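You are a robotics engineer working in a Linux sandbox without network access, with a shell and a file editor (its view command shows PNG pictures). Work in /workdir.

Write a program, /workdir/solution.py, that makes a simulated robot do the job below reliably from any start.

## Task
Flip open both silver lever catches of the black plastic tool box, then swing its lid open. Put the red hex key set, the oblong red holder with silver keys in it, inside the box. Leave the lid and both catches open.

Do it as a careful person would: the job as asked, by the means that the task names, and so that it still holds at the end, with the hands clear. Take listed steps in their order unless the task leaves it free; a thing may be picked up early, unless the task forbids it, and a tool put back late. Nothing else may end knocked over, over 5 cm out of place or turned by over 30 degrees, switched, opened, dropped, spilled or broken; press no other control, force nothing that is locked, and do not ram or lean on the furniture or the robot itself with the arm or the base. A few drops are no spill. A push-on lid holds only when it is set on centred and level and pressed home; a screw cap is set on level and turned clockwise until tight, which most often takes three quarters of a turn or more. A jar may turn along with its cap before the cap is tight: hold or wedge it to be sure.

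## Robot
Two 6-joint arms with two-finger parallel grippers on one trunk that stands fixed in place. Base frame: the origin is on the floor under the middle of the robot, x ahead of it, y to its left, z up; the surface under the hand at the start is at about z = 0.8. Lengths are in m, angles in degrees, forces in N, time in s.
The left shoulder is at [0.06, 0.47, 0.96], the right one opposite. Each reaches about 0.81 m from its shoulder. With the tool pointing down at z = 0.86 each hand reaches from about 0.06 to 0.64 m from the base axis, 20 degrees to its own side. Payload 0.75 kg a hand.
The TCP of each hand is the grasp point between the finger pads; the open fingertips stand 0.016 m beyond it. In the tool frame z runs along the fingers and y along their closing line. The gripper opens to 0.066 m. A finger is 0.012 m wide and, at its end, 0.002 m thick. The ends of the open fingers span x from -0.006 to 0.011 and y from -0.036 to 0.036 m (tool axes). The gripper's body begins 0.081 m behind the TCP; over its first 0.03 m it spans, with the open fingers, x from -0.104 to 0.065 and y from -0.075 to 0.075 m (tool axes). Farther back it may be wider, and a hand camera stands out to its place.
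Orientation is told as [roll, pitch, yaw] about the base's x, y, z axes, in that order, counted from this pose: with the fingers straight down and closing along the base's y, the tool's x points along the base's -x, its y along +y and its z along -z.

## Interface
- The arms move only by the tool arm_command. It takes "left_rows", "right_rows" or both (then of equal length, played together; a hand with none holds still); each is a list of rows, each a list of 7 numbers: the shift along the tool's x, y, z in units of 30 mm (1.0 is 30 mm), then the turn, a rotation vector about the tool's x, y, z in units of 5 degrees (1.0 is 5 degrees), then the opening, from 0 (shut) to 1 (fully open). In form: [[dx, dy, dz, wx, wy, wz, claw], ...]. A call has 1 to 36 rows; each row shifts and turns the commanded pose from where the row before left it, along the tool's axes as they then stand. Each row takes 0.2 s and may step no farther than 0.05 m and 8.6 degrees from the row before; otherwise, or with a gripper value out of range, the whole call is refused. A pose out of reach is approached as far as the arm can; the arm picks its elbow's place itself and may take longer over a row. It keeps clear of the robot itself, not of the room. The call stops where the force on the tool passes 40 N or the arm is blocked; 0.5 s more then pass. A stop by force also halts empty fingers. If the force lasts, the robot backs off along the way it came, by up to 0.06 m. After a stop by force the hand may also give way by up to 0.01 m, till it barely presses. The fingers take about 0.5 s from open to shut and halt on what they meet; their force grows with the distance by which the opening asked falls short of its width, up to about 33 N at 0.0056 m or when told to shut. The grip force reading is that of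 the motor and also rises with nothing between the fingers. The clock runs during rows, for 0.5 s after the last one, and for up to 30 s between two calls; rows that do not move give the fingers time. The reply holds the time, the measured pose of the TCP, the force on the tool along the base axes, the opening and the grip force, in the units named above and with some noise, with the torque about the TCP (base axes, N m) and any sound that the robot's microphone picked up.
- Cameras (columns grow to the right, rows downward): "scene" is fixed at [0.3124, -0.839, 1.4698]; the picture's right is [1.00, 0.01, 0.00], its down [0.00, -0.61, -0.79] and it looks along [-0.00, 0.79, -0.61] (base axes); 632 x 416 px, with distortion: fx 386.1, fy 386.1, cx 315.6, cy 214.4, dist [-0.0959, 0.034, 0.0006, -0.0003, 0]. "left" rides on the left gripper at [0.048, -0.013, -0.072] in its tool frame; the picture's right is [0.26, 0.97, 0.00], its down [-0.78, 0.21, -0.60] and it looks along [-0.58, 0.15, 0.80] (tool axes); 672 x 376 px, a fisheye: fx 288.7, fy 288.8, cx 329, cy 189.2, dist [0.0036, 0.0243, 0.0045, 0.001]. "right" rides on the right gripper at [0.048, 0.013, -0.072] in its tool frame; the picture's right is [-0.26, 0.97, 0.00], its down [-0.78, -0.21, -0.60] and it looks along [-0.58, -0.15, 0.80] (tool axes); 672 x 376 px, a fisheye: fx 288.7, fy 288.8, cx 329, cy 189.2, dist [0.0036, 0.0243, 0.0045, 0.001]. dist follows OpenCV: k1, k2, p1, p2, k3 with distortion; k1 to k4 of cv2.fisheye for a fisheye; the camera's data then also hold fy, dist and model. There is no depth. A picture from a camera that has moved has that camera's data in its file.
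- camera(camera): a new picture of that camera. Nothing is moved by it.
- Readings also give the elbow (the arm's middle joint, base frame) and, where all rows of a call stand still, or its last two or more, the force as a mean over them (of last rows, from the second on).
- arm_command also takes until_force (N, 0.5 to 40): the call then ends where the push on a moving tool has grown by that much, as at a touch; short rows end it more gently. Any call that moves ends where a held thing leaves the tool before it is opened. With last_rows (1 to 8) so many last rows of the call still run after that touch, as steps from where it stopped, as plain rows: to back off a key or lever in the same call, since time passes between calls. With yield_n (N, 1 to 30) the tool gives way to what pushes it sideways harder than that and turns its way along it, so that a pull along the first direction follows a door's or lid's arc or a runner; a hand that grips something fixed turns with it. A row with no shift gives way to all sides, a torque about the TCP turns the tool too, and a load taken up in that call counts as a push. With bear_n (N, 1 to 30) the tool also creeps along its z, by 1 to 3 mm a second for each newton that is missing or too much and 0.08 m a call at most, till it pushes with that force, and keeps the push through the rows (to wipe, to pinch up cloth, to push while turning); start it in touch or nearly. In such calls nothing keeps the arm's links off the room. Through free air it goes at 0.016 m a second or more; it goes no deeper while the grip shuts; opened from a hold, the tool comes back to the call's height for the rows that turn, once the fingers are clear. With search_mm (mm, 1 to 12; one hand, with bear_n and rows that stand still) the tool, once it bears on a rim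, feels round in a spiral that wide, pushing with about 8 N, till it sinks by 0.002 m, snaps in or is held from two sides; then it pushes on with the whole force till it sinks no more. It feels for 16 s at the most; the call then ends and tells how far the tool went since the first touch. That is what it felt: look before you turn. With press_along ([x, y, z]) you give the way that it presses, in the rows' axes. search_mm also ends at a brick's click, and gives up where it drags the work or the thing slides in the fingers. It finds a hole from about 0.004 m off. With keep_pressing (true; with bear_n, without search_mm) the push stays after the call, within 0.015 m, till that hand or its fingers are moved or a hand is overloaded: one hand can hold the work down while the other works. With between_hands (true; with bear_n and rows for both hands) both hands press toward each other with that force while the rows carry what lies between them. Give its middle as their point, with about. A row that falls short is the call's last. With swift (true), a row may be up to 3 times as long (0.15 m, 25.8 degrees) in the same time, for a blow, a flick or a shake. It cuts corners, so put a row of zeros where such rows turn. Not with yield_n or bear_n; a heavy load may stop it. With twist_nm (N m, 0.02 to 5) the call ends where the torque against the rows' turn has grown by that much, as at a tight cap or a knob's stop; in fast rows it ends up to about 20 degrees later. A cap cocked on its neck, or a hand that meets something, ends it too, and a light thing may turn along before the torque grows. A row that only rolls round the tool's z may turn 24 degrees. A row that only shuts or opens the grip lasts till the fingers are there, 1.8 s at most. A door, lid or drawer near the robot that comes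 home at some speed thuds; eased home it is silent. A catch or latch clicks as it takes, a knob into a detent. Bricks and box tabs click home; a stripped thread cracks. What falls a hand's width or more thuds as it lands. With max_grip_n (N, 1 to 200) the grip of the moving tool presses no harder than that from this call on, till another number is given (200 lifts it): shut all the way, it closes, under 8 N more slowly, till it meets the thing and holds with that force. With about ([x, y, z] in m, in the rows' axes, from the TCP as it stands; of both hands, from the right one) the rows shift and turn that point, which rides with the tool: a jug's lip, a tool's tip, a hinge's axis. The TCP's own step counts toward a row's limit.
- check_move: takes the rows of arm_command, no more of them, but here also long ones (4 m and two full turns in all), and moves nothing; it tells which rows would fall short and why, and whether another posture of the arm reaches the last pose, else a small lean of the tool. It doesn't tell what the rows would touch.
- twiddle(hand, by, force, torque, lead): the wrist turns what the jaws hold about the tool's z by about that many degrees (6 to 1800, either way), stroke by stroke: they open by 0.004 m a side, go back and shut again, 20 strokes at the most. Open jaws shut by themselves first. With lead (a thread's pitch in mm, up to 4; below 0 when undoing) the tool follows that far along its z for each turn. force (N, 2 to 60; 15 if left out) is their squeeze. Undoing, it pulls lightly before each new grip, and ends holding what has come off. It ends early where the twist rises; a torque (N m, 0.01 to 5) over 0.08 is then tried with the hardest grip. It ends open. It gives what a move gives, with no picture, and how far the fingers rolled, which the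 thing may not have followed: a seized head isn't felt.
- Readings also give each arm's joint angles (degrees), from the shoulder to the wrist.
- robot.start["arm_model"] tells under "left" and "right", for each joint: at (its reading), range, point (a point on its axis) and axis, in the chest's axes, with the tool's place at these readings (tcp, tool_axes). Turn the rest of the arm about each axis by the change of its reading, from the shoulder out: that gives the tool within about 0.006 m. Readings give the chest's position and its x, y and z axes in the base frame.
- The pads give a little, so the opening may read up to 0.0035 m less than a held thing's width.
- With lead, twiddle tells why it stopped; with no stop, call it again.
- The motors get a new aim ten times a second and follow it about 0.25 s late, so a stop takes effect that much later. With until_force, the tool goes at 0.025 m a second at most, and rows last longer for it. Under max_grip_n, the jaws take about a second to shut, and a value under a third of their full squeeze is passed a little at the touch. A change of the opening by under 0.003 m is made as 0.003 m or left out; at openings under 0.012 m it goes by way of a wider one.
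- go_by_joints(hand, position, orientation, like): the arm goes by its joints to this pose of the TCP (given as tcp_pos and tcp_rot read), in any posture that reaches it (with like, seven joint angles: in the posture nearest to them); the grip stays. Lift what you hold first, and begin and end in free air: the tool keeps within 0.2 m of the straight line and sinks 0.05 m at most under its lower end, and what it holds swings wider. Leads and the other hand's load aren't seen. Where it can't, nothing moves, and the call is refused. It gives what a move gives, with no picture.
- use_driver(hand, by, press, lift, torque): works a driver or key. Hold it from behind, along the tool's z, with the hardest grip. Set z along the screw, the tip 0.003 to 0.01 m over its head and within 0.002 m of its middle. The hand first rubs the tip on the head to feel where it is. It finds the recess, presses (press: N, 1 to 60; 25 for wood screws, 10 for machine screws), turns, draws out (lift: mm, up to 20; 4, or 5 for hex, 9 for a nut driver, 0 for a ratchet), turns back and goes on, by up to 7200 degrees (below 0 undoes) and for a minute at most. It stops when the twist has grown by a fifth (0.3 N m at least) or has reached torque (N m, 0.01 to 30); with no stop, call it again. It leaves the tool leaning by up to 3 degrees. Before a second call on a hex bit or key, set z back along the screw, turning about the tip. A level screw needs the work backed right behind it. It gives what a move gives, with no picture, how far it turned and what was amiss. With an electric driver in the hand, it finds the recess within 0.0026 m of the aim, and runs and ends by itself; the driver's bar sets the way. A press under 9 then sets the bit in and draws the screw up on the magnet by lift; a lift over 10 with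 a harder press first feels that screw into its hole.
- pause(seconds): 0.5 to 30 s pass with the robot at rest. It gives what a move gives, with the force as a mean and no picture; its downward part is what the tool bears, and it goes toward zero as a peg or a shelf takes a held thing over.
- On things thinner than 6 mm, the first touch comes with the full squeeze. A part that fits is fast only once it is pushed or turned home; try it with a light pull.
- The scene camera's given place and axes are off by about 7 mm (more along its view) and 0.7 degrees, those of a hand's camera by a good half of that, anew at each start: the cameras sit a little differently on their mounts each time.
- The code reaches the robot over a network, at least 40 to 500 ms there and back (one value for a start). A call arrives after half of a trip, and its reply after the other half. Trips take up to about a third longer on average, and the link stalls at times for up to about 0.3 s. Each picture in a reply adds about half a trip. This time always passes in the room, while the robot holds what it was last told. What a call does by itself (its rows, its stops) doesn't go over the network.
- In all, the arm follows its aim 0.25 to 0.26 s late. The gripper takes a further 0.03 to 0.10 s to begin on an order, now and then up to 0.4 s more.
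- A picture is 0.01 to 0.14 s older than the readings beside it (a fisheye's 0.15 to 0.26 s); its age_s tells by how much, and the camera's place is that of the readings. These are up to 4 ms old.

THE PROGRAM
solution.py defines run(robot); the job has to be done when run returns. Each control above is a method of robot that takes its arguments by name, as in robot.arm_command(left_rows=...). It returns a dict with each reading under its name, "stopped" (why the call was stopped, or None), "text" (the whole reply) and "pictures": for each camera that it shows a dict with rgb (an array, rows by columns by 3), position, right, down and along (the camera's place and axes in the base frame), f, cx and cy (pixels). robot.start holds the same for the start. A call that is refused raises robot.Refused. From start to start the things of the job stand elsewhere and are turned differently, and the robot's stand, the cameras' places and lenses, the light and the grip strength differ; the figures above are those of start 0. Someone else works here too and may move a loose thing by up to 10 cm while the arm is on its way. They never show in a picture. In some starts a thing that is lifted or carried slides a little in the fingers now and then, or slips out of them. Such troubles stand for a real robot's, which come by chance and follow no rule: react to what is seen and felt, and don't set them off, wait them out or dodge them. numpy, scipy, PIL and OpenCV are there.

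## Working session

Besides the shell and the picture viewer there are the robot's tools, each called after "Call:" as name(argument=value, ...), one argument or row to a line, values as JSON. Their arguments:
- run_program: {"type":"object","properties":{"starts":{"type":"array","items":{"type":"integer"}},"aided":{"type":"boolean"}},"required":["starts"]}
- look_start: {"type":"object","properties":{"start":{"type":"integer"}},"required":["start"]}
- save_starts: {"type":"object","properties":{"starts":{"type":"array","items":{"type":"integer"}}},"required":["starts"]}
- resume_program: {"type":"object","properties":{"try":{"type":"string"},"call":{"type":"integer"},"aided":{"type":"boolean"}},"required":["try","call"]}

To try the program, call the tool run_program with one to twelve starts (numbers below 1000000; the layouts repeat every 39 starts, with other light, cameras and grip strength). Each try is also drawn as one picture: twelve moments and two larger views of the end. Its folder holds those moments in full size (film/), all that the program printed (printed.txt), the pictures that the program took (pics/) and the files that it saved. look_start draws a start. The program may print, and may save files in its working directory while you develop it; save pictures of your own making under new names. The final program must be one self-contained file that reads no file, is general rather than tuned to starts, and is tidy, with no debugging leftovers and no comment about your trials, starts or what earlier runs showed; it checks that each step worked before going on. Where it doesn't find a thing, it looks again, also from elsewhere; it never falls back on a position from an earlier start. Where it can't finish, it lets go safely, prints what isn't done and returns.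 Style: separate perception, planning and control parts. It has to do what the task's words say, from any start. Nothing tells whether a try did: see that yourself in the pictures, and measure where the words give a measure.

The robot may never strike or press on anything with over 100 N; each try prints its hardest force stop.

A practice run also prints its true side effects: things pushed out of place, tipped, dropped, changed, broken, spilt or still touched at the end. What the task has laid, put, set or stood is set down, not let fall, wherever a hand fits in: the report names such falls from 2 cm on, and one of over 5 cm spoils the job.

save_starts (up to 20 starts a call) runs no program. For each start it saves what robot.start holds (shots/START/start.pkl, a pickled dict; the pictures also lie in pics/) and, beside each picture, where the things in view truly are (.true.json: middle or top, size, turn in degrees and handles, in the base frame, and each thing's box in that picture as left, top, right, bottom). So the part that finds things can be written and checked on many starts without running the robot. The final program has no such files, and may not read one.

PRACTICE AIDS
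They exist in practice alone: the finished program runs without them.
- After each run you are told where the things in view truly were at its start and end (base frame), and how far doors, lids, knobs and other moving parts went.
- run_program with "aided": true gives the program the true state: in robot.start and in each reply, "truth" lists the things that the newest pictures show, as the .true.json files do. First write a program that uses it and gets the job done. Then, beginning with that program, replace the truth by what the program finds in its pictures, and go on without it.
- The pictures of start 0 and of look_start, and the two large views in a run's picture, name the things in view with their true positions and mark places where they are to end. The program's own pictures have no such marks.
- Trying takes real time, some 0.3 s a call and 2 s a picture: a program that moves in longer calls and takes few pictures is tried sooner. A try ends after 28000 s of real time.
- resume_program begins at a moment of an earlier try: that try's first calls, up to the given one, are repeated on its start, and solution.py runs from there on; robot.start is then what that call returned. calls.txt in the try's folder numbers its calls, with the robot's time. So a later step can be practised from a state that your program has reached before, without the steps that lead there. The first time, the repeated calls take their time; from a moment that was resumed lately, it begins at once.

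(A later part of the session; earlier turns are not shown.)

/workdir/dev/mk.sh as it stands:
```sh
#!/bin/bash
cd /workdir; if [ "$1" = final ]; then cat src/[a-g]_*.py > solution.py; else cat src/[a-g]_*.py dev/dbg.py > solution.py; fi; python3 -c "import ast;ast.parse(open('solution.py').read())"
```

```bash
cd /workdir && ls && wc -l src/* dev/dbg.py dev/mk.sh dev/lib.py && cat src/a_head.py src/b_cam.py
```

```text
dev
pics
runs
shots
solution.py
src
start0
view
  115 src/a_head.py
  237 src/b_cam.py
  161 src/c_box.py
   76 src/d_keys.py
  115 src/e_plan.py
  117 src/f_ctl.py
  318 src/g_job.py
   64 dev/dbg.py
    2 dev/mk.sh
   23 dev/lib.py
 1228 total
"""Open the tool box (both catches, then the lid) and lay the hex key set inside it.

The arms' readings are good to some millimetres but are off by several degrees, so all work
is guided by wire models fitted to the pictures: the fingers tell how a hand's camera sits on
its mount, and the box tells where the hand truly is.
"""
import collections
import functools
import itertools
from dataclasses import dataclass, replace

import cv2
import numpy as np
from scipy.optimize import least_squares
from scipy.spatial.transform import Rotation

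X, Y, Z = np.eye(3)
BENCH_Z = 0.80
WORK_AREA = np.array([[0.15, -0.70], [0.75, 0.45]])

# The arms; the gripper is told in tool axes.
SIDE = {"right": -1, "left": 1}
SHOULDER, WRIST_REACH, WRIST_BEHIND_TCP = np.array([0.06, 0.47, 0.96]), 0.58, 0.20
FULL_GAP = 0.066
FINGERTIP = np.array([0.0, 0.0, 0.016])

# The box, in its own frame: the origin is under its middle, x points from the catches to the hinge.
HALF_DEPTH, HALF_LENGTH, RIM_Z, TOP_Z, WALL = 0.0625, 0.17, 0.0705, 0.110, 0.003
HINGE = np.array([0.064, 0.0, 0.070])
LID_OPEN = 105.0
LIP_X, LIP_HALF_WIDTH, LIP_Z = -0.074, 0.035, (0.074, 0.080)
CATCH_Y = {"right": -0.095, "left": 0.095}
CATCH_X, CATCH_HALF_WIDTH, CATCH_Z = -0.0763, 0.018, (0.0375, 0.0885)
CATCH_PIVOT = np.array([-0.067, 0.0, 0.041])
CATCH_OPEN = 80.0
HANDLE_Z, FLOOR_Z = 0.144, 0.004

# The hex key set's red holder: length, width, height.
KEYS_SIZE = np.array([0.102, 0.033, 0.027])


class Setback(Exception):
    """A step went wrong; the hands withdraw and the job goes on from what is then seen."""


# ======================================================================================
# Geometry
# ======================================================================================

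def turn(axis, degrees):
    return Rotation.from_rotvec(np.radians(degrees) * np.asarray(axis, float)).as_matrix()


def from_rotvec(vector):
    return Rotation.from_rotvec(vector).as_matrix()


def to_rotvec(matrix):
    return Rotation.from_matrix(matrix).as_rotvec()


def tool_axes(roll=0.0, pitch=0.0, yaw=0.0):
    """The tool's axes (as columns) for an orientation as the robot tells it."""
    return turn(Z, yaw) @ turn(Y, pitch) @ turn(X, roll) @ np.diag([-1.0, 1.0, -1.0])


def unit(vectors):
    return vectors / (np.linalg.norm(vectors, axis=-1, keepdims=True) + 1e-12)


def wrap(degrees, period=360.0):
    return (degrees + period / 2) % period - period / 2


def grid(*ranges):
    return np.array(list(itertools.product(*ranges)), float)


@dataclass(frozen=True)
class Pose:
    """A rigid placement: position p and axes R (as columns)."""
    p: np.ndarray
    R: np.ndarray

    @staticmethod
    def upright(x, y, z, yaw):
        return Pose(np.array([x, y, z], float), turn(Z, yaw))

    @staticmethod
    def about(point, rotation):
        return Pose(point - rotation @ point, rotation)

    @property
    def yaw(self):
        return float(np.degrees(np.arctan2(self.R[1, 0], self.R[0, 0])))

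    def __matmul__(self, other):
        return Pose(self.p + self.R @ other.p, self.R @ other.R)

    def __call__(self, points):
        return np.asarray(points) @ self.R.T + self.p

    def inverse(self):
        return Pose(-self.R.T @ self.p, self.R.T)

    def shifted(self, shift):
        return Pose(self.p + shift, self.R)

    def nudged(self, change, centre):
        """Turned by the rotation vector change[:3] about centre, then shifted by change[3:]."""
        return (Pose.about(centre, from_rotvec(change[:3])) @ self).shifted(change[3:])


IDENTITY = Pose(np.zeros(3), np.eye(3))


# ======================================================================================
# Perception: cameras and edge matching
# ======================================================================================

class Lens:
    """Maps between points in a camera's frame and its pixels."""

    def __init__(self, picture):
        self.focal = np.array([picture["f"], picture.get("fy", picture["f"])], float)
        self.centre = np.array([picture["cx"], picture["cy"]], float)
        self.dist = np.array(picture.get("dist", np.zeros(5)), float)
        self.fisheye = picture.get("model") == "fisheye"

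    def project(self, points):
        """Pixels of the points; those outside the field of view land far off the picture."""
        k = self.dist
        side = np.hypot(points[..., 0], points[..., 1]) + 1e-12
        angle = np.arctan2(side, points[..., 2])
        if self.fisheye:
            a2 = angle ** 2
            scale = angle * (1 + a2 * (k[0] + a2 * (k[1] + a2 * (k[2] + a2 * k[3])))) / side
            flat = points[..., :2] * scale[..., None]
        else:
            depth = np.maximum(points[..., 2], 1e-6)
            x, y = points[..., 0] / depth, points[..., 1] / depth
            r2 = x * x + y * y
            scale = 1 + r2 * (k[0] + r2 * (k[1] + r2 * k[4]))
            flat = np.stack([x * scale + 2 * k[2] * x * y + k[3] * (r2 + 2 * x * x),
                             y * scale + k[2] * (r2 + 2 * y * y) + 2 * k[3] * x * y], -1)
        inside = angle < (1.7 if self.fisheye else 1.0)
        return np.where(inside[..., None], flat * self.focal + self.centre, -1e4)

    def rays(self, pixels):
        """Directions in which the pixels look."""
        flat = np.asarray(pixels, float)[:, None]
        matrix = np.array([[self.focal[0], 0, self.centre[0]], [0, self.focal[1], self.centre[1]], [0, 0, 1]])
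        undistort = cv2.fisheye.undistortPoints if self.fisheye else cv2.undistortPoints
        return np.c_[undistort(flat, matrix, self.dist)[:, 0], np.ones(len(flat))]

    def field(self, shape):
        """True where the picture is lit by the lens."""
        rows, columns = np.indices(shape)
        radius = np.hypot((columns - self.centre[0]) / self.focal[0], (rows - self.centre[1]) / self.focal[1])
        return radius < (1.12 if self.fisheye else np.inf)


@dataclass(frozen=True)
class View:
    """A picture with the camera's pose; clear is 1 where neither fingers nor the lens's rim hide the room."""
    rgb: np.ndarray
    shade: np.ndarray
    clear: np.ndarray
    lens: Lens
    pose: Pose

    @staticmethod
    def of(picture):
        rgb = np.asarray(picture["rgb"], np.uint8)[..., :3]
        lens = Lens(picture)
        u, _, vt = np.linalg.svd(np.array([picture["right"], picture["down"], picture["along"]], float).T)
        shade = np.log(cv2.GaussianBlur(rgb.astype(np.float32).mean(2), (0, 0), 0.9) + 20)
        return View(rgb, shade, lens.field(shade.shape).astype(np.float32), lens,
                    Pose(np.array(picture["position"], float), u @ vt))

    def pixels(self, points):
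        return self.lens.project((points - self.pose.p) @ self.pose.R)

    def sees(self, pixels):
        return sample(self.clear, pixels) > 0.99

    def seen_from(self, frame):
        """The same view with the camera's pose told in another frame."""
        return replace(self, pose=frame.inverse() @ self.pose)


def sample(image, pixels):
    """Interpolated values of the image at the pixels; zero off the picture."""
    flat = pixels.reshape(-1, 2).astype(np.float32)
    padded = np.zeros((len(flat) // 1024 + 1, 1024, 2), np.float32)
    padded.reshape(-1, 2)[:len(flat)] = flat
    values = cv2.remap(image, padded, None, cv2.INTER_LINEAR)
    return values.reshape(-1, *image.shape[2:])[:len(flat)].reshape(pixels.shape[:-1] + image.shape[2:])


# What the picture does across an edge, going outward from the face that is seen.
BRIGHTENS, DARKENS, CHANGES, DARK_LINE = 1, -1, 0, 2


@dataclass(frozen=True)
class Outline:
    """Points on the edges that a camera should see, with their direction, outward side and look."""
    points: np.ndarray
    tangents: np.ndarray
    outward: np.ndarray
    looks: np.ndarray

    def where(self, keep):
        return Outline(self.points[keep], self.tangents[keep], self.outward[keep], self.looks[keep])

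    def visible_in(self, view):
        return self.where(view.sees(view.pixels(self.points)))

    def project(self, view):
        """The points' pixels and the outward normals of the edges there."""
        pixels = view.pixels(self.points)
        along = view.pixels(self.points + 1e-4 * self.tangents) - pixels
        normals = unit(along[:, ::-1] * [1, -1])
        side = ((view.pixels(self.points + 1e-4 * self.outward) - pixels) * normals).sum(1)
        return pixels, normals * np.where(side < 0, -1, 1)[:, None]


def match_edges(view, outline, spread):
    """For each point: how far along its normal a fitting edge lies (pixels), and how well it fits (0 to 1)."""
    pixels, normals = outline.project(view)
    steps = np.arange(-2.5 * spread - 3, 2.5 * spread + 3.01, 0.5)
    across = pixels[:, None] + steps[None, :, None] * normals[:, None]
    along = (normals[:, ::-1] * [1, -1])[:, None]
    profile = sum(sample(view.shade, across + k * along) for k in (-2, 0, 2)) / 3
    rise = profile[:, 5:-3] - profile[:, 3:-5]
    dip = np.minimum(profile[:, :-8], profile[:, 8:]) - profile[:, 4:-4]
    looks = outline.looks[:, None]
    strength = np.select([looks == CHANGES, looks == DARK_LINE], [abs(rise), dip], rise * looks).clip(0)
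    before, here, after = strength[:, :-2], strength[:, 1:-1], strength[:, 2:]
    peak = (here >= before) & (here > after) & view.sees(across[:, 5:-5])
    offset = steps[5:-5] + peak * 0.25 * (before - after) / np.minimum(before - 2 * here + after, -1e-6)
    weight = peak * here ** 2 / (here ** 2 + 0.08 ** 2) * np.exp(-0.5 * (offset / spread) ** 2)
    best = weight.argmax(1)[:, None]
    return np.take_along_axis(offset, best, 1)[:, 0], np.take_along_axis(weight, best, 1)[:, 0]


def rough_changes(view, outline, changes, centre, count):
    """Of the candidate changes of the camera's pose, the few distinct ones that best line up the outline."""
    outline = outline.where(abs(outline.looks) == 1)
    normals = outline.project(view)[1] * outline.looks[:, None]
    slope = np.dstack(np.gradient(cv2.GaussianBlur(view.shade, (0, 0), 2.5))[::-1]) * view.clear[..., None]
    rotations = Rotation.from_rotvec(changes[:, :3]).as_matrix()
    pixels = view.pixels((outline.points - centre - changes[:, None, 3:]) @ rotations + centre)
    scores = np.tanh((sample(slope, pixels) * normals).sum(-1) / 0.04).sum(1)
    chosen = []
    for index in np.argsort(-scores)[:300]:
        if all(np.median(np.linalg.norm(pixels[index] - pixels[other], axis=1)) > 7 for other in chosen):
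            chosen.append(index)
    return changes[chosen[:count]]


@dataclass(frozen=True)
class Fit:
    """A camera's pose in a model's frame, with the share and the number of edge points that agree."""
    pose: Pose
    quality: float
    support: float

    @property
    def merit(self):
        return self.quality * self.support


def fit_camera(view, outline_from, change, centre, doubt, spreads=(6, 5, 4, 3, 2, 2, 1.5, 1.5)):
    """Move the camera till a model's edges lie on the picture's.

    outline_from gives the model's outline for a camera position; change is the first guess of the
    move (see Pose.nudged) and doubt the standard error of the view's pose in the same six terms.
    """
    def moved(by):
        return replace(view, pose=view.pose.nudged(by, centre))

    stiffness = 1 / np.asarray(doubt) ** 2
    for spread in spreads:
        current = moved(change)
        outline = outline_from(current.pose.p).visible_in(current)
        if len(outline.points) < 12:
            return Fit(view.pose, 0.0, 0.0)
        offset, weight = match_edges(current, outline, spread)
        pixels, normals = outline.project(current)
        jacobian = np.stack([((moved(change + 1e-5 * axis).pixels(outline.points) - pixels) * normals).sum(1) / 1e-5
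                             for axis in np.eye(6)], 1)
        weighted = jacobian.T * weight / spread ** 2
        change = change + np.linalg.solve(weighted @ jacobian + np.diag(stiffness),
                                          weighted @ offset - stiffness * change)
    return Fit(moved(change).pose, float(weight.mean()), float(weight.sum()))


def pose_doubt(degrees, metres):
    return np.r_[[np.radians(degrees)] * 3, [metres] * 3]


def spaced(start, end, count):
    start, end = np.asarray(start, float), np.asarray(end, float)
    return start + ((np.arange(count) + 0.5) / count)[:, None] * (end - start)


# ======================================================================================
# Perception: the fingers
# ======================================================================================

def finger_outline():
    """The edges near the tips of the open fingers, in the tool's frame."""
    edges = []
    for side in (-1, 1):
        inner = side * FULL_GAP / 2
        back, front = [-0.002, inner, 0.016], [0.0077, inner, 0.016]
        edges += [(back, [-0.0096, inner, -0.025], -X, 18),
                  (back, front, Z, 8),
                  ([0.0077, inner + side * 0.001, 0.016], [0.018, inner + side * 0.012, -0.025], side * Y, 18)]
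    return Outline(np.vstack([spaced(a, b, n) for a, b, _, n in edges]),
                   np.vstack([[unit(np.subtract(b, a))] * n for a, b, _, n in edges]),
                   np.vstack([[out] * n for _, _, out, n in edges]),
                   np.full(sum(edge[3] for edge in edges), BRIGHTENS))


def fit_mount(views, nominal):
    """The camera's pose on the tool, from pictures in which the open fingers stand before a light ground."""
    view = replace(views[0], shade=np.max([v.shade for v in views], axis=0), pose=nominal)
    outline = finger_outline()
    span = np.arange(-0.012, 0.0121, 0.0015)
    changes = grid([0], [0], [0], span, span, 1.3 * span)
    fits = [fit_camera(view, lambda eye: outline, change, nominal.p, pose_doubt(0.3, 0.004), (4, 3, 2, 2, 1.5, 1.5))
            for change in rough_changes(view, outline, changes, nominal.p, 3)]
    return max(fits, key=lambda fit: fit.support)


def clear_of_fingers(view, mount, gap):
    """The view's clear part without the fingers, which stand gap apart."""
    sections = [(0.016, -0.002, 0.0077, 0.001), (-0.010, -0.007, 0.0143, 0.008), (-0.038, -0.013, 0.022, 0.017),
                (-0.050, -0.016, 0.030, 0.020), (-0.064, -0.020, 0.031, 0.024), (-0.082, -0.022, 0.026, 0.030)]
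    covered = np.zeros(view.shade.shape, np.uint8)
    for side in (-1, 1):
        for pair in zip(sections, sections[1:]):
            corners = np.array([[x, side * (gap / 2 + y), z] for z, x0, x1, thick in pair
                                for x in (x0, x1) for y in (0, thick)])
            pixels = view.lens.project(mount.inverse()(corners))
            pixels = pixels[pixels[:, 0] > -1e3]
            if len(pixels) > 2:
                cv2.fillConvexPoly(covered, cv2.convexHull(np.int32(pixels)), 1)
    return view.clear * (1 - cv2.dilate(covered, np.ones((11, 11), np.uint8)))
```

```bash
cd /workdir && cat src/c_box.py src/d_keys.py
```

```text
# ======================================================================================
# Perception: the box
# ======================================================================================

def lid_pose(degrees):
    return Pose.about(HINGE, turn(Y, degrees))


def catch_pose(degrees):
    return Pose.about(CATCH_PIVOT, turn(-Y, degrees))


class BoxModel:
    """The box's edges, with its lid and catches at the given angles."""

    def __init__(self, lid=0.0, right=0.0, left=0.0):
        self.solids, self.rows = [], []
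        shut = lid < 1
        self.height = TOP_Z if shut else RIM_Z
        self._add_body(shut)
        self._add_lid(lid_pose(lid), shut)
        for name, angle in (("right", right), ("left", left)):
            self._add_catch(name, catch_pose(angle), angle < 1)
        (self.points, self.tangents, self.faces, self.others,
         self.rim_looks, self.crease_looks, self.parts) = (np.concatenate(column) for column in zip(*self.rows))

    def _edge(self, part, pose, start, end, face, other, count, rim_look, crease_look):
        """An edge between two faces; it looks one way with one of them in sight, another way with both."""
        directions = [pose.R @ vector for vector in (unit(np.subtract(end, start)), face, other)]
        self.rows.append([pose(spaced(start, end, count))]
                         + [np.array([value] * count) for value in (*directions, rim_look, crease_look, part)])

    def _ring(self, part, pose, z, face, rim_look, crease_look):
        d, l = HALF_DEPTH, HALF_LENGTH
        for s in (-1, 1):
            self._edge(part, pose, [s * d, -l, z], [s * d, l, z], face, s * X, 40, rim_look, crease_look)
            self._edge(part, pose, [-d, s * l, z], [d, s * l, z], face, s * Y, 16, rim_look, crease_look)

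    def _shell(self, part, pose, low, high):
        self.solids.append((pose, [-HALF_DEPTH, -HALF_LENGTH, low], [HALF_DEPTH, HALF_LENGTH, high]))
        for s, t in grid((-1, 1), (-1, 1)):
            x, y = s * HALF_DEPTH, t * HALF_LENGTH
            self._edge(part, pose, [x, y, low], [x, y, high], s * X, t * Y, round((high - low) / 0.008),
                       BRIGHTENS, CHANGES)

    def _add_body(self, shut):
        self._shell("body", IDENTITY, 0.0, RIM_Z)
        self._ring("body", IDENTITY, 0.0, -Z, BRIGHTENS, CHANGES)
        if shut:
            self._edge("body", IDENTITY, [-HALF_DEPTH, -HALF_LENGTH, RIM_Z], [-HALF_DEPTH, HALF_LENGTH, RIM_Z],
                       -X, -X, 40, DARK_LINE, DARK_LINE)
        else:
            self._ring("body", IDENTITY, RIM_Z, Z, BRIGHTENS, CHANGES)

    def _add_lid(self, pose, shut):
        self._shell("lid", pose, RIM_Z, TOP_Z)
        self._ring("lid", pose, TOP_Z, Z, BRIGHTENS, DARKENS if shut else CHANGES)
        if not shut:
            self._ring("lid", pose, RIM_Z, -Z, BRIGHTENS, CHANGES)
        w = LIP_HALF_WIDTH
        self.solids.append((pose, [LIP_X, -w, LIP_Z[0]], [-HALF_DEPTH, w, LIP_Z[1]]))
        for z, face in zip(LIP_Z, (-Z, Z)):
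            self._edge("lip", pose, [LIP_X, -w, z], [LIP_X, w, z], face, -X, 8, CHANGES, CHANGES)
        for s in (-1, 1):
            self._edge("lip", pose, [LIP_X, s * w, LIP_Z[0]], [LIP_X, s * w, LIP_Z[1]], -X, s * Y, 2, CHANGES, CHANGES)

    def _add_catch(self, name, pose, shut):
        x, (low, high) = CATCH_X, CATCH_Z
        y0, y1 = CATCH_Y[name] - CATCH_HALF_WIDTH, CATCH_Y[name] + CATCH_HALF_WIDTH
        self.solids += [(pose, [x, y0, low], [x + 0.002, y1, high]), (pose, [x, y0, high - 0.003], [x + 0.012, y1, high])]
        look = DARKENS if shut else CHANGES
        self._edge(name, pose, [x, y0, low], [x, y1, low], -X, -Z, 8, look, look)
        self._edge(name, pose, [x, y0, high], [x, y1, high], -X, Z, 8, CHANGES, CHANGES)
        for y, side in ((y0, -Y), (y1, Y)):
            self._edge(name, pose, [x, y, low], [x, y, high], -X, side, 12, look, look)
            if not shut:
                self._edge(name, pose, [x + 0.002, y, low], [x + 0.002, y, high], X, X, 12, look, look)

    def outline(self, eye, parts=None):
        """The edges that can be seen from eye, of all parts or of the named ones."""
        sight = self.points - eye
        face_seen, other_seen = ((unit(sight) * normal).sum(1) < -0.03 for normal in (self.faces, self.others))
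        keep = face_seen | other_seen
        if parts is not None:
            keep &= np.isin(self.parts, parts)
        for pose, low, high in self.solids:
            origin, rays = pose.inverse()(eye), sight @ pose.R + 1e-12
            a, b = (np.add(low, 3e-4) - origin) / rays, (np.add(high, -3e-4) - origin) / rays
            enter, leave = np.minimum(a, b).max(1), np.maximum(a, b).min(1)
            keep &= (enter > leave) | (enter > 1) | (leave < 0)
        outward = np.where(face_seen[:, None], self.others, self.faces)
        looks = np.where(face_seen & other_seen, self.crease_looks, self.rim_looks)
        return Outline(self.points, self.tangents, outward, looks).where(keep)


box_model = functools.lru_cache(maxsize=256)(BoxModel)


def box_candidates(view, height, count=5):
    """Places on the bench, catches toward the robot, where a dark block of the box's plan and this height stands out."""
    cell = 0.005
    axis = np.arange(-0.6, 0.6, cell)
    cells = np.stack(np.meshgrid(axis, axis, [0.0], indexing="ij"), -1)[:, :, 0]
    halves = (round(HALF_DEPTH / cell), round(HALF_LENGTH / cell))
    blurred = cv2.GaussianBlur(view.shade, (0, 0), 1.2)
    found = []
    for yaw in range(-60, 61, 5):
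        frame = Pose.upright(0.45, 0.0, BENCH_Z, yaw)
        sides = []
        for z in (0.0, height):
            pixels = view.pixels(frame(cells + z * Z))
            flat, seen = sample(blurred, pixels), view.sees(pixels)
            for across in (0, 1):
                ahead, behind = (np.roll(flat, k, across) for k in (-2, 2))
                step = np.tanh((ahead - behind) / 0.5) * np.roll(seen, -2, across) * np.roll(seen, 2, across)
                length = 2 * halves[1 - across] + 1
                step = cv2.blur(step.astype(np.float32), (1, length) if across else (length, 1))
                sides += [s * np.roll(step, -s * halves[across], across) for s in (-1, 1)]
        score = np.sqrt(np.maximum(sides[:4], sides[4:]).clip(0) + 0.05).sum(0)
        score *= abs(frame(cells)[..., 0] - 0.48) < 0.28
        for i, j in np.argwhere((score == cv2.dilate(score, np.ones((15, 15)))) & (score > 0.8 * score.max())):
            found.append((score[i, j], Pose(frame(cells[i, j]), frame.R)))
    chosen = []
    for _, pose in sorted(found, key=lambda item: -item[0]):
        if all(np.linalg.norm(pose.p - other.p) > 0.025 or abs(pose.yaw - other.yaw) > 12 for other in chosen):
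            chosen.append(pose)
        if len(chosen) == count:
            break
    return chosen


def fit_box(view, model, box, centre, degrees, metres):
    """The camera's pose in the frame of the box, which stands at about the pose box.

    The view's pose may be off by so many degrees, turned about the point centre, and so many metres.
    """
    view, centre = view.seen_from(box), box.inverse()(centre)
    span = np.radians(degrees) * np.linspace(-2, 2, 9)
    shifts = metres * np.vstack([np.zeros(3), np.eye(3), -np.eye(3)])
    changes = np.array([np.r_[rotation, shift] for rotation in grid(span, span, span) for shift in shifts])
    outline = model.outline(view.pose.p)
    outline = outline.where(np.arange(len(outline.points)) % 2 == 0)
    starts = [np.zeros(6), *rough_changes(view, outline, changes, centre, 4)]
    fits = [fit_camera(view, model.outline, start, centre, pose_doubt(degrees, metres)) for start in starts]
    return max(fits, key=lambda fit: fit.merit)


def search_box(view, model, degrees, guesses=()):
    """Find the box anywhere in a view whose axes may be off by so many degrees."""
    return max((fit_box(view, model, box, view.pose.p, degrees, 0.012)
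                for box in [*guesses, *box_candidates(view, model.height)]), key=lambda fit: fit.merit)


def catch_angle(view, name):
    """The angle at which the named catch best matches a view whose pose is told in the box's frame."""
    def agreement(angle):
        outline = box_model(**{name: angle}).outline(view.pose.p, [name]).visible_in(view)
        return match_edges(view, outline, 2.0)[1].sum() / (len(outline.points) + 10) if len(outline.points) else 0.0

    return max(range(0, int(CATCH_OPEN) + 1, 10), key=agreement)


# ======================================================================================
# Perception: the hex key set
# ======================================================================================

@dataclass(frozen=True)
class Keys:
    """A sighting of the set. Its pose has the origin under its middle and x along its length."""
    pose: Pose
    misfit: float
    share_seen: float


def on_level(eye, rays, z):
    """Where rays from the eye meet the level z, as x and y."""
    return (eye + rays * ((z - eye[2]) / np.minimum(rays[:, 2:], -1e-3)))[:, :2]


def red_patches(view, z):
    """Groups of red pixels over the bench: their places on the level z, and whether each borders on a hidden part."""
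    red, green, blue = cv2.GaussianBlur(view.rgb.astype(np.float32), (0, 0), 0.7).transpose(2, 0, 1)
    redness = (red - green - 0.7 * np.maximum(green - blue, 0)) / (red + green + blue + 60)
    count, labels, stats, _ = cv2.connectedComponentsWithStats(np.uint8((redness > 0.10) & (view.clear > 0)))
    vivid = np.bincount(labels[redness > 0.14], minlength=count) >= 4
    rows, columns = np.nonzero((labels > 0) & vivid[labels])
    if len(rows) == 0:
        return
    spots = on_level(view.pose.p, view.lens.rays(np.c_[columns, rows]) @ view.pose.R.T, z)
    cut_off = cv2.erode(view.clear, np.ones((7, 7)), borderValue=0)[rows, columns] == 0
    near = ((spots > WORK_AREA[0]) & (spots < WORK_AREA[1])).all(1)
    spots, cut_off = spots[near], cut_off[near]
    cells = np.int32((spots - WORK_AREA[0]) / 0.003)
    plan = np.ones(np.int32((WORK_AREA[1] - WORK_AREA[0]) / 0.003) + 1, np.uint8)
    plan[tuple(cells.T)] = 0
    distance = 0.003 * cv2.distanceTransform(plan, cv2.DIST_L2, 3)
    sizes_told = set()
    for reach in (0.018, 0.010):
        groups = cv2.connectedComponents(np.uint8(distance < reach))[1][tuple(cells.T)]
        for group in np.unique(groups):
            members = groups == group
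            if members.sum() >= 25 and members.sum() not in sizes_told:
                sizes_told.add(members.sum())
                yield spots[members], cut_off[members]


def fit_keys(eye, spots, cut_off, floor):
    """Lay a block of the set's size on the floor so that its outline spans the red spots."""
    angles = np.radians(np.arange(0, 360, 15))
    directions = np.array([np.cos(angles), np.sin(angles)])
    reaches = spots @ directions
    extent = reaches.max(0)
    whole = ~((reaches > extent - 0.003) & cut_off[:, None]).any(0)
    corners = grid((-0.5, 0.5), (-0.5, 0.5), (0, 1)) * KEYS_SIZE

    def misses(guess):
        x, y, rise, yaw = guess
        outline = on_level(eye, Pose.upright(x, y, floor + rise, yaw)(corners) - eye, floor + KEYS_SIZE[2] / 2)
        beyond = (outline @ directions).max(0) - extent
        return np.r_[np.where(whole, beyond, np.minimum(beyond, 0.05 * beyond)), 1.5 * rise]

    middle, _, slant = cv2.minAreaRect(np.float32(spots))
    best = min((least_squares(misses, [*middle, 0.0, slant + more], x_scale=[0.01, 0.01, 0.01, 10])
                for more in (0, 90)), key=lambda result: result.cost)
    x, y, _, yaw = best.x
    misfit = np.sqrt(2 * best.cost / max(whole.sum() - 4, 1))
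    return Keys(Pose.upright(x, y, floor, yaw), float(misfit), float(whole.mean()))


def find_keys(view, floor):
    """The red thing in the view that is most like the set, or None."""
    sightings = [fit_keys(view.pose.p, spots, cut_off, floor)
                 for spots, cut_off in red_patches(view, floor + KEYS_SIZE[2] / 2)]
    likely = [keys for keys in sightings if keys.share_seen > 0.4
              and keys.misfit < 0.003 + 3 * np.linalg.norm(keys.pose.p - view.pose.p) / view.lens.focal[0]]
    return min(likely, key=lambda keys: keys.misfit, default=None)
```

```bash
cd /workdir && cat src/e_plan.py src/f_ctl.py
```

```text
# ======================================================================================
# Planning: poses of the tool, in the box's frame unless told otherwise
# ======================================================================================

def with_tip_at(point, axes):
    return Pose(np.asarray(point, float) - axes @ FINGERTIP, axes)


def backed_off(pose, distance):
    return pose.shifted(-distance * pose.R[:, 2])


def rest_pose(side):
    """Where a hand waits, in the base frame."""
    return Pose(np.array([0.30, side * 0.33, 1.07]), tool_axes())


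def overview_pose(side):
    """The hand's camera has the whole box and both catches in sight."""
    return Pose(np.array([-0.125, side * 0.06, 0.23]), tool_axes(pitch=10))


def handle_grip(side):
    """The bow handle between the pads, the hand leaning to its own shoulder with its camera underneath."""
    along = unit(np.array([0.28, -side * 0.64, -0.72]))
    closing = side * unit(np.cross(Y, along))
    return Pose(np.array([0.0, side * 0.02, HANDLE_Z]), np.stack([np.cross(closing, along), closing, along], 1))


PINCH_ARM = np.array([-0.0725, 0.0, 0.0745]) - CATCH_PIVOT


def catch_pinch(name, angle=0.0, lead=0.0):
    """The catch's free end between the pads, or aimed past it by lead so that the soft arm pulls it open."""
    onward = np.cross(-Y, turn(-Y, angle + 5) @ unit(PINCH_ARM))
    tip = CATCH_PIVOT + CATCH_Y[name] * Y + turn(-Y, angle) @ PINCH_ARM + lead * onward
    return with_tip_at(tip, tool_axes(pitch=-18 - min(angle + 450 * lead, 37)))


def pinch_angle(tip):
    """The catch's angle as told by the place of the fingertips that pinch it."""
    arm = tip - CATCH_PIVOT
    return float(np.degrees(np.arctan2(-arm[0], arm[2]) - np.arctan2(-PINCH_ARM[0], PINCH_ARM[2])))


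def lid_hook(angle):
    """The fingertips under the lid's lip; they creep inward as it rises, so that it cannot slide off them."""
    tip = [-HALF_DEPTH - 0.004 + 0.014 * np.clip(angle / 40, 0, 1), 0.0, LIP_Z[0] - 0.007]
    return with_tip_at(lid_pose(angle)(tip), tool_axes(pitch=-60))


def gripper_hull():
    """Points all over the open gripper, in tool axes."""
    fingers = [[x, side * (FULL_GAP / 2 + 0.002 + 0.3 * back), FINGERTIP[2] - back]
               for back in np.linspace(0, 0.09, 7) for x in (-0.006 - 0.17 * back, 0.008 + 0.25 * back)
               for side in (-1, 1)]
    body = grid(np.linspace(-0.104, 0.065, 9), np.linspace(-0.075, 0.075, 7), (-0.081, -0.111))
    mount = grid(np.linspace(-0.13, 0.065, 9), (-0.035, 0.0, 0.035), (-0.14, -0.17))
    return np.vstack([fingers, body, mount])


def clearance(points, solids):
    """The least distance from the points to the solids; below zero where one is entered."""
    distances = []
    for pose, low, high in solids:
        local = pose.inverse()(points)
        beyond = np.maximum(low - local, local - high)
        distances.append(np.linalg.norm(beyond.clip(0), axis=1) + beyond.max(1).clip(max=0))
    return float(np.min(distances))


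def overreach(pose, side):
    """How far the wrist would be beyond easy reach at this pose, told in the base frame."""
    return max(0.0, np.linalg.norm(backed_off(pose, WRIST_BEHIND_TCP).p - SHOULDER * [1, side, 1]) - WRIST_REACH)


@dataclass(frozen=True)
class Grasp:
    """A way to take the set across its width: the tool's turn from the set's heading, its tilt and lean, its offset."""
    half_turns: int
    tilt: float
    lean: float
    offset: float

    def on(self, keys):
        """The tool's pose on a set that lies at this pose."""
        heading = Pose(keys.p, turn(Z, keys.yaw + 180 * self.half_turns))
        return heading @ with_tip_at([self.offset, 0.0, 0.009], tool_axes(self.lean, self.tilt))

    def inside_box(self):
        """The tool's pose with the set lying lengthwise on the box's floor."""
        return replace(self, half_turns=0, lean=0.0).on(Pose.upright(0.0, -0.075, FLOOR_Z, 90))


def choose_grasp(keys, box, model):
    """The plainest grasp for the right hand that keeps clear of the box and within the arm's range."""
    hull = gripper_hull()

    def cost(grasp):
        pose = grasp.on(keys)
        room = min(clearance(box.inverse()(pose.shifted(rise * Z)(hull)), model.solids) for rise in (0.0, 0.04))
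        return (max(0.0, 0.022 - room) + overreach(pose.shifted(0.06 * Z), SIDE["right"])
                + 2e-4 * (abs(grasp.tilt) + 2 * abs(grasp.lean)) + 0.2 * abs(grasp.offset)
                + 2e-5 * abs(wrap(keys.yaw + 180 * grasp.half_turns - 45)))

    return min((Grasp(*choice) for choice in itertools.product((0, 1), (0, -15, 10), (0, -10, 10), (0, -0.012, 0.012))
                if abs(wrap(keys.yaw + 180 * choice[0] - 35)) < 115), key=cost)


def search_poses():
    """Poses of the right hand, in the base frame, from which its camera covers the bench within its reach."""
    return [Pose(np.array([x, y, 1.06]), tool_axes(pitch=20))
            for x, y in ((0.36, -0.37), (0.44, -0.46), (0.44, -0.28), (0.30, -0.52), (0.32, -0.15))]


# ======================================================================================
# Control: the hands
# ======================================================================================

class Rig:
    """The robot with its latest readings."""

    def __init__(self, robot):
        self.robot = robot
        self.readings = dict(robot.start)
        self.hands = {name: Hand(self, name) for name in SIDE}

    def command(self, **arguments):
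        reply = self.robot.arm_command(**arguments)
        self.readings.update(reply)
        if reply["stopped"]:
            for hand in self.hands.values():
                hand.aim = hand.reading
            raise Setback(reply["stopped"])

    def view(self, camera):
        return View.of(self.robot.camera(camera=camera)["pictures"][camera])


class Hand:
    """One arm. Its poses are true ones: the readings with the last measured error taken out."""

    def __init__(self, rig, name):
        self.rig, self.name, self.side = rig, name, SIDE[name]
        self.aim = self.reading
        self.opening = min(1.0, self.gap / FULL_GAP)
        self.first_view = View.of(rig.robot.start["pictures"][name])
        self.given_mount = self.reading.inverse() @ self.first_view.pose
        self.mount = self.given_mount
        self.error = IDENTITY

    def _read(self, key):
        return self.rig.readings[f"{self.name}_{key}"]

    def _to_true(self, read):
        return Pose(read.p + self.error.p, self.error.R @ read.R)

    def _to_read(self, true):
        return Pose(true.p - self.error.p, self.error.R.T @ true.R)

    @property
    def reading(self):
        return Pose(np.array(self._read("tcp_pos"), float), tool_axes(*self._read("tcp_rot")))

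    @property
    def gap(self):
        return float(self._read("finger_gap"))

    @property
    def force(self):
        return np.array(self._read("contact_force"), float)

    @property
    def pose(self):
        return self._to_true(self.reading)

    @property
    def target(self):
        """The true pose that the arm was last told to take."""
        return self._to_true(self.aim)

    def view(self):
        """A new picture, with the camera's true pose as far as it is known."""
        view = self.rig.view(self.name)
        return replace(view, pose=self.pose @ self.mount, clear=clear_of_fingers(view, self.mount, self.gap))

    def correct(self, true):
        """Take in that the hand, as it stands, is truly at this pose."""
        self.error = Pose(true.p - self.reading.p, true.R @ self.reading.R.T)

    def follow(self, poses, opening=None, step=0.03, rest=0):
        """Aim at one pose after the other, in rows of at most step, then stand still for some rows."""
        if opening is not None:
            self.opening = float(opening)
        rows = []
        for goal in map(self._to_read, poses):
            shift, spin = goal.p - self.aim.p, to_rotvec(self.aim.R.T @ goal.R)
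            count = max(1, int(np.ceil(max(np.linalg.norm(shift) / step, np.degrees(np.linalg.norm(spin)) / 7))))
            for k in range(count):
                axes = self.aim.R @ from_rotvec(spin * k / count)
                rows.append([*(axes.T @ shift / count / 0.03).tolist(), *(np.degrees(spin) / count / 5).tolist()])
            self.aim = goal
        rows = [row + [self.opening] for row in rows + [[0.0] * 6] * rest]
        for first in range(0, len(rows), 36):
            self.rig.command(**{f"{self.name}_rows": rows[first:first + 36]})

    def push(self, shift):
        """Move the aim on, whether the hand follows or only presses harder."""
        self.follow([self.target.shifted(shift)], step=0.008)

    def creep(self, goal, step=0.012, rest=0):
        """Go to the goal, aiming beyond it by as much as the soft arm now trails its aim."""
        self.follow([goal.shifted(np.clip(self.aim.p - self.reading.p, -0.035, 0.035))], step=step, rest=rest)

    def settle(self, goal, tolerance, tries=4):
        """Creep up to the goal till it is met within the tolerance, which may differ along x, y and z."""
        for _ in range(tries):
            if (abs(goal.p - self.pose.p) < tolerance).all():
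                return
            self.creep(goal, rest=1)

    def relax(self):
        """Stop pressing on anything."""
        self.follow([self.pose], step=0.012)

    def set_gap(self, gap):
        self.follow([], gap / FULL_GAP, rest=3)

    def holds(self, least, most):
        return self.opening == 0 and least < self.gap < most
```

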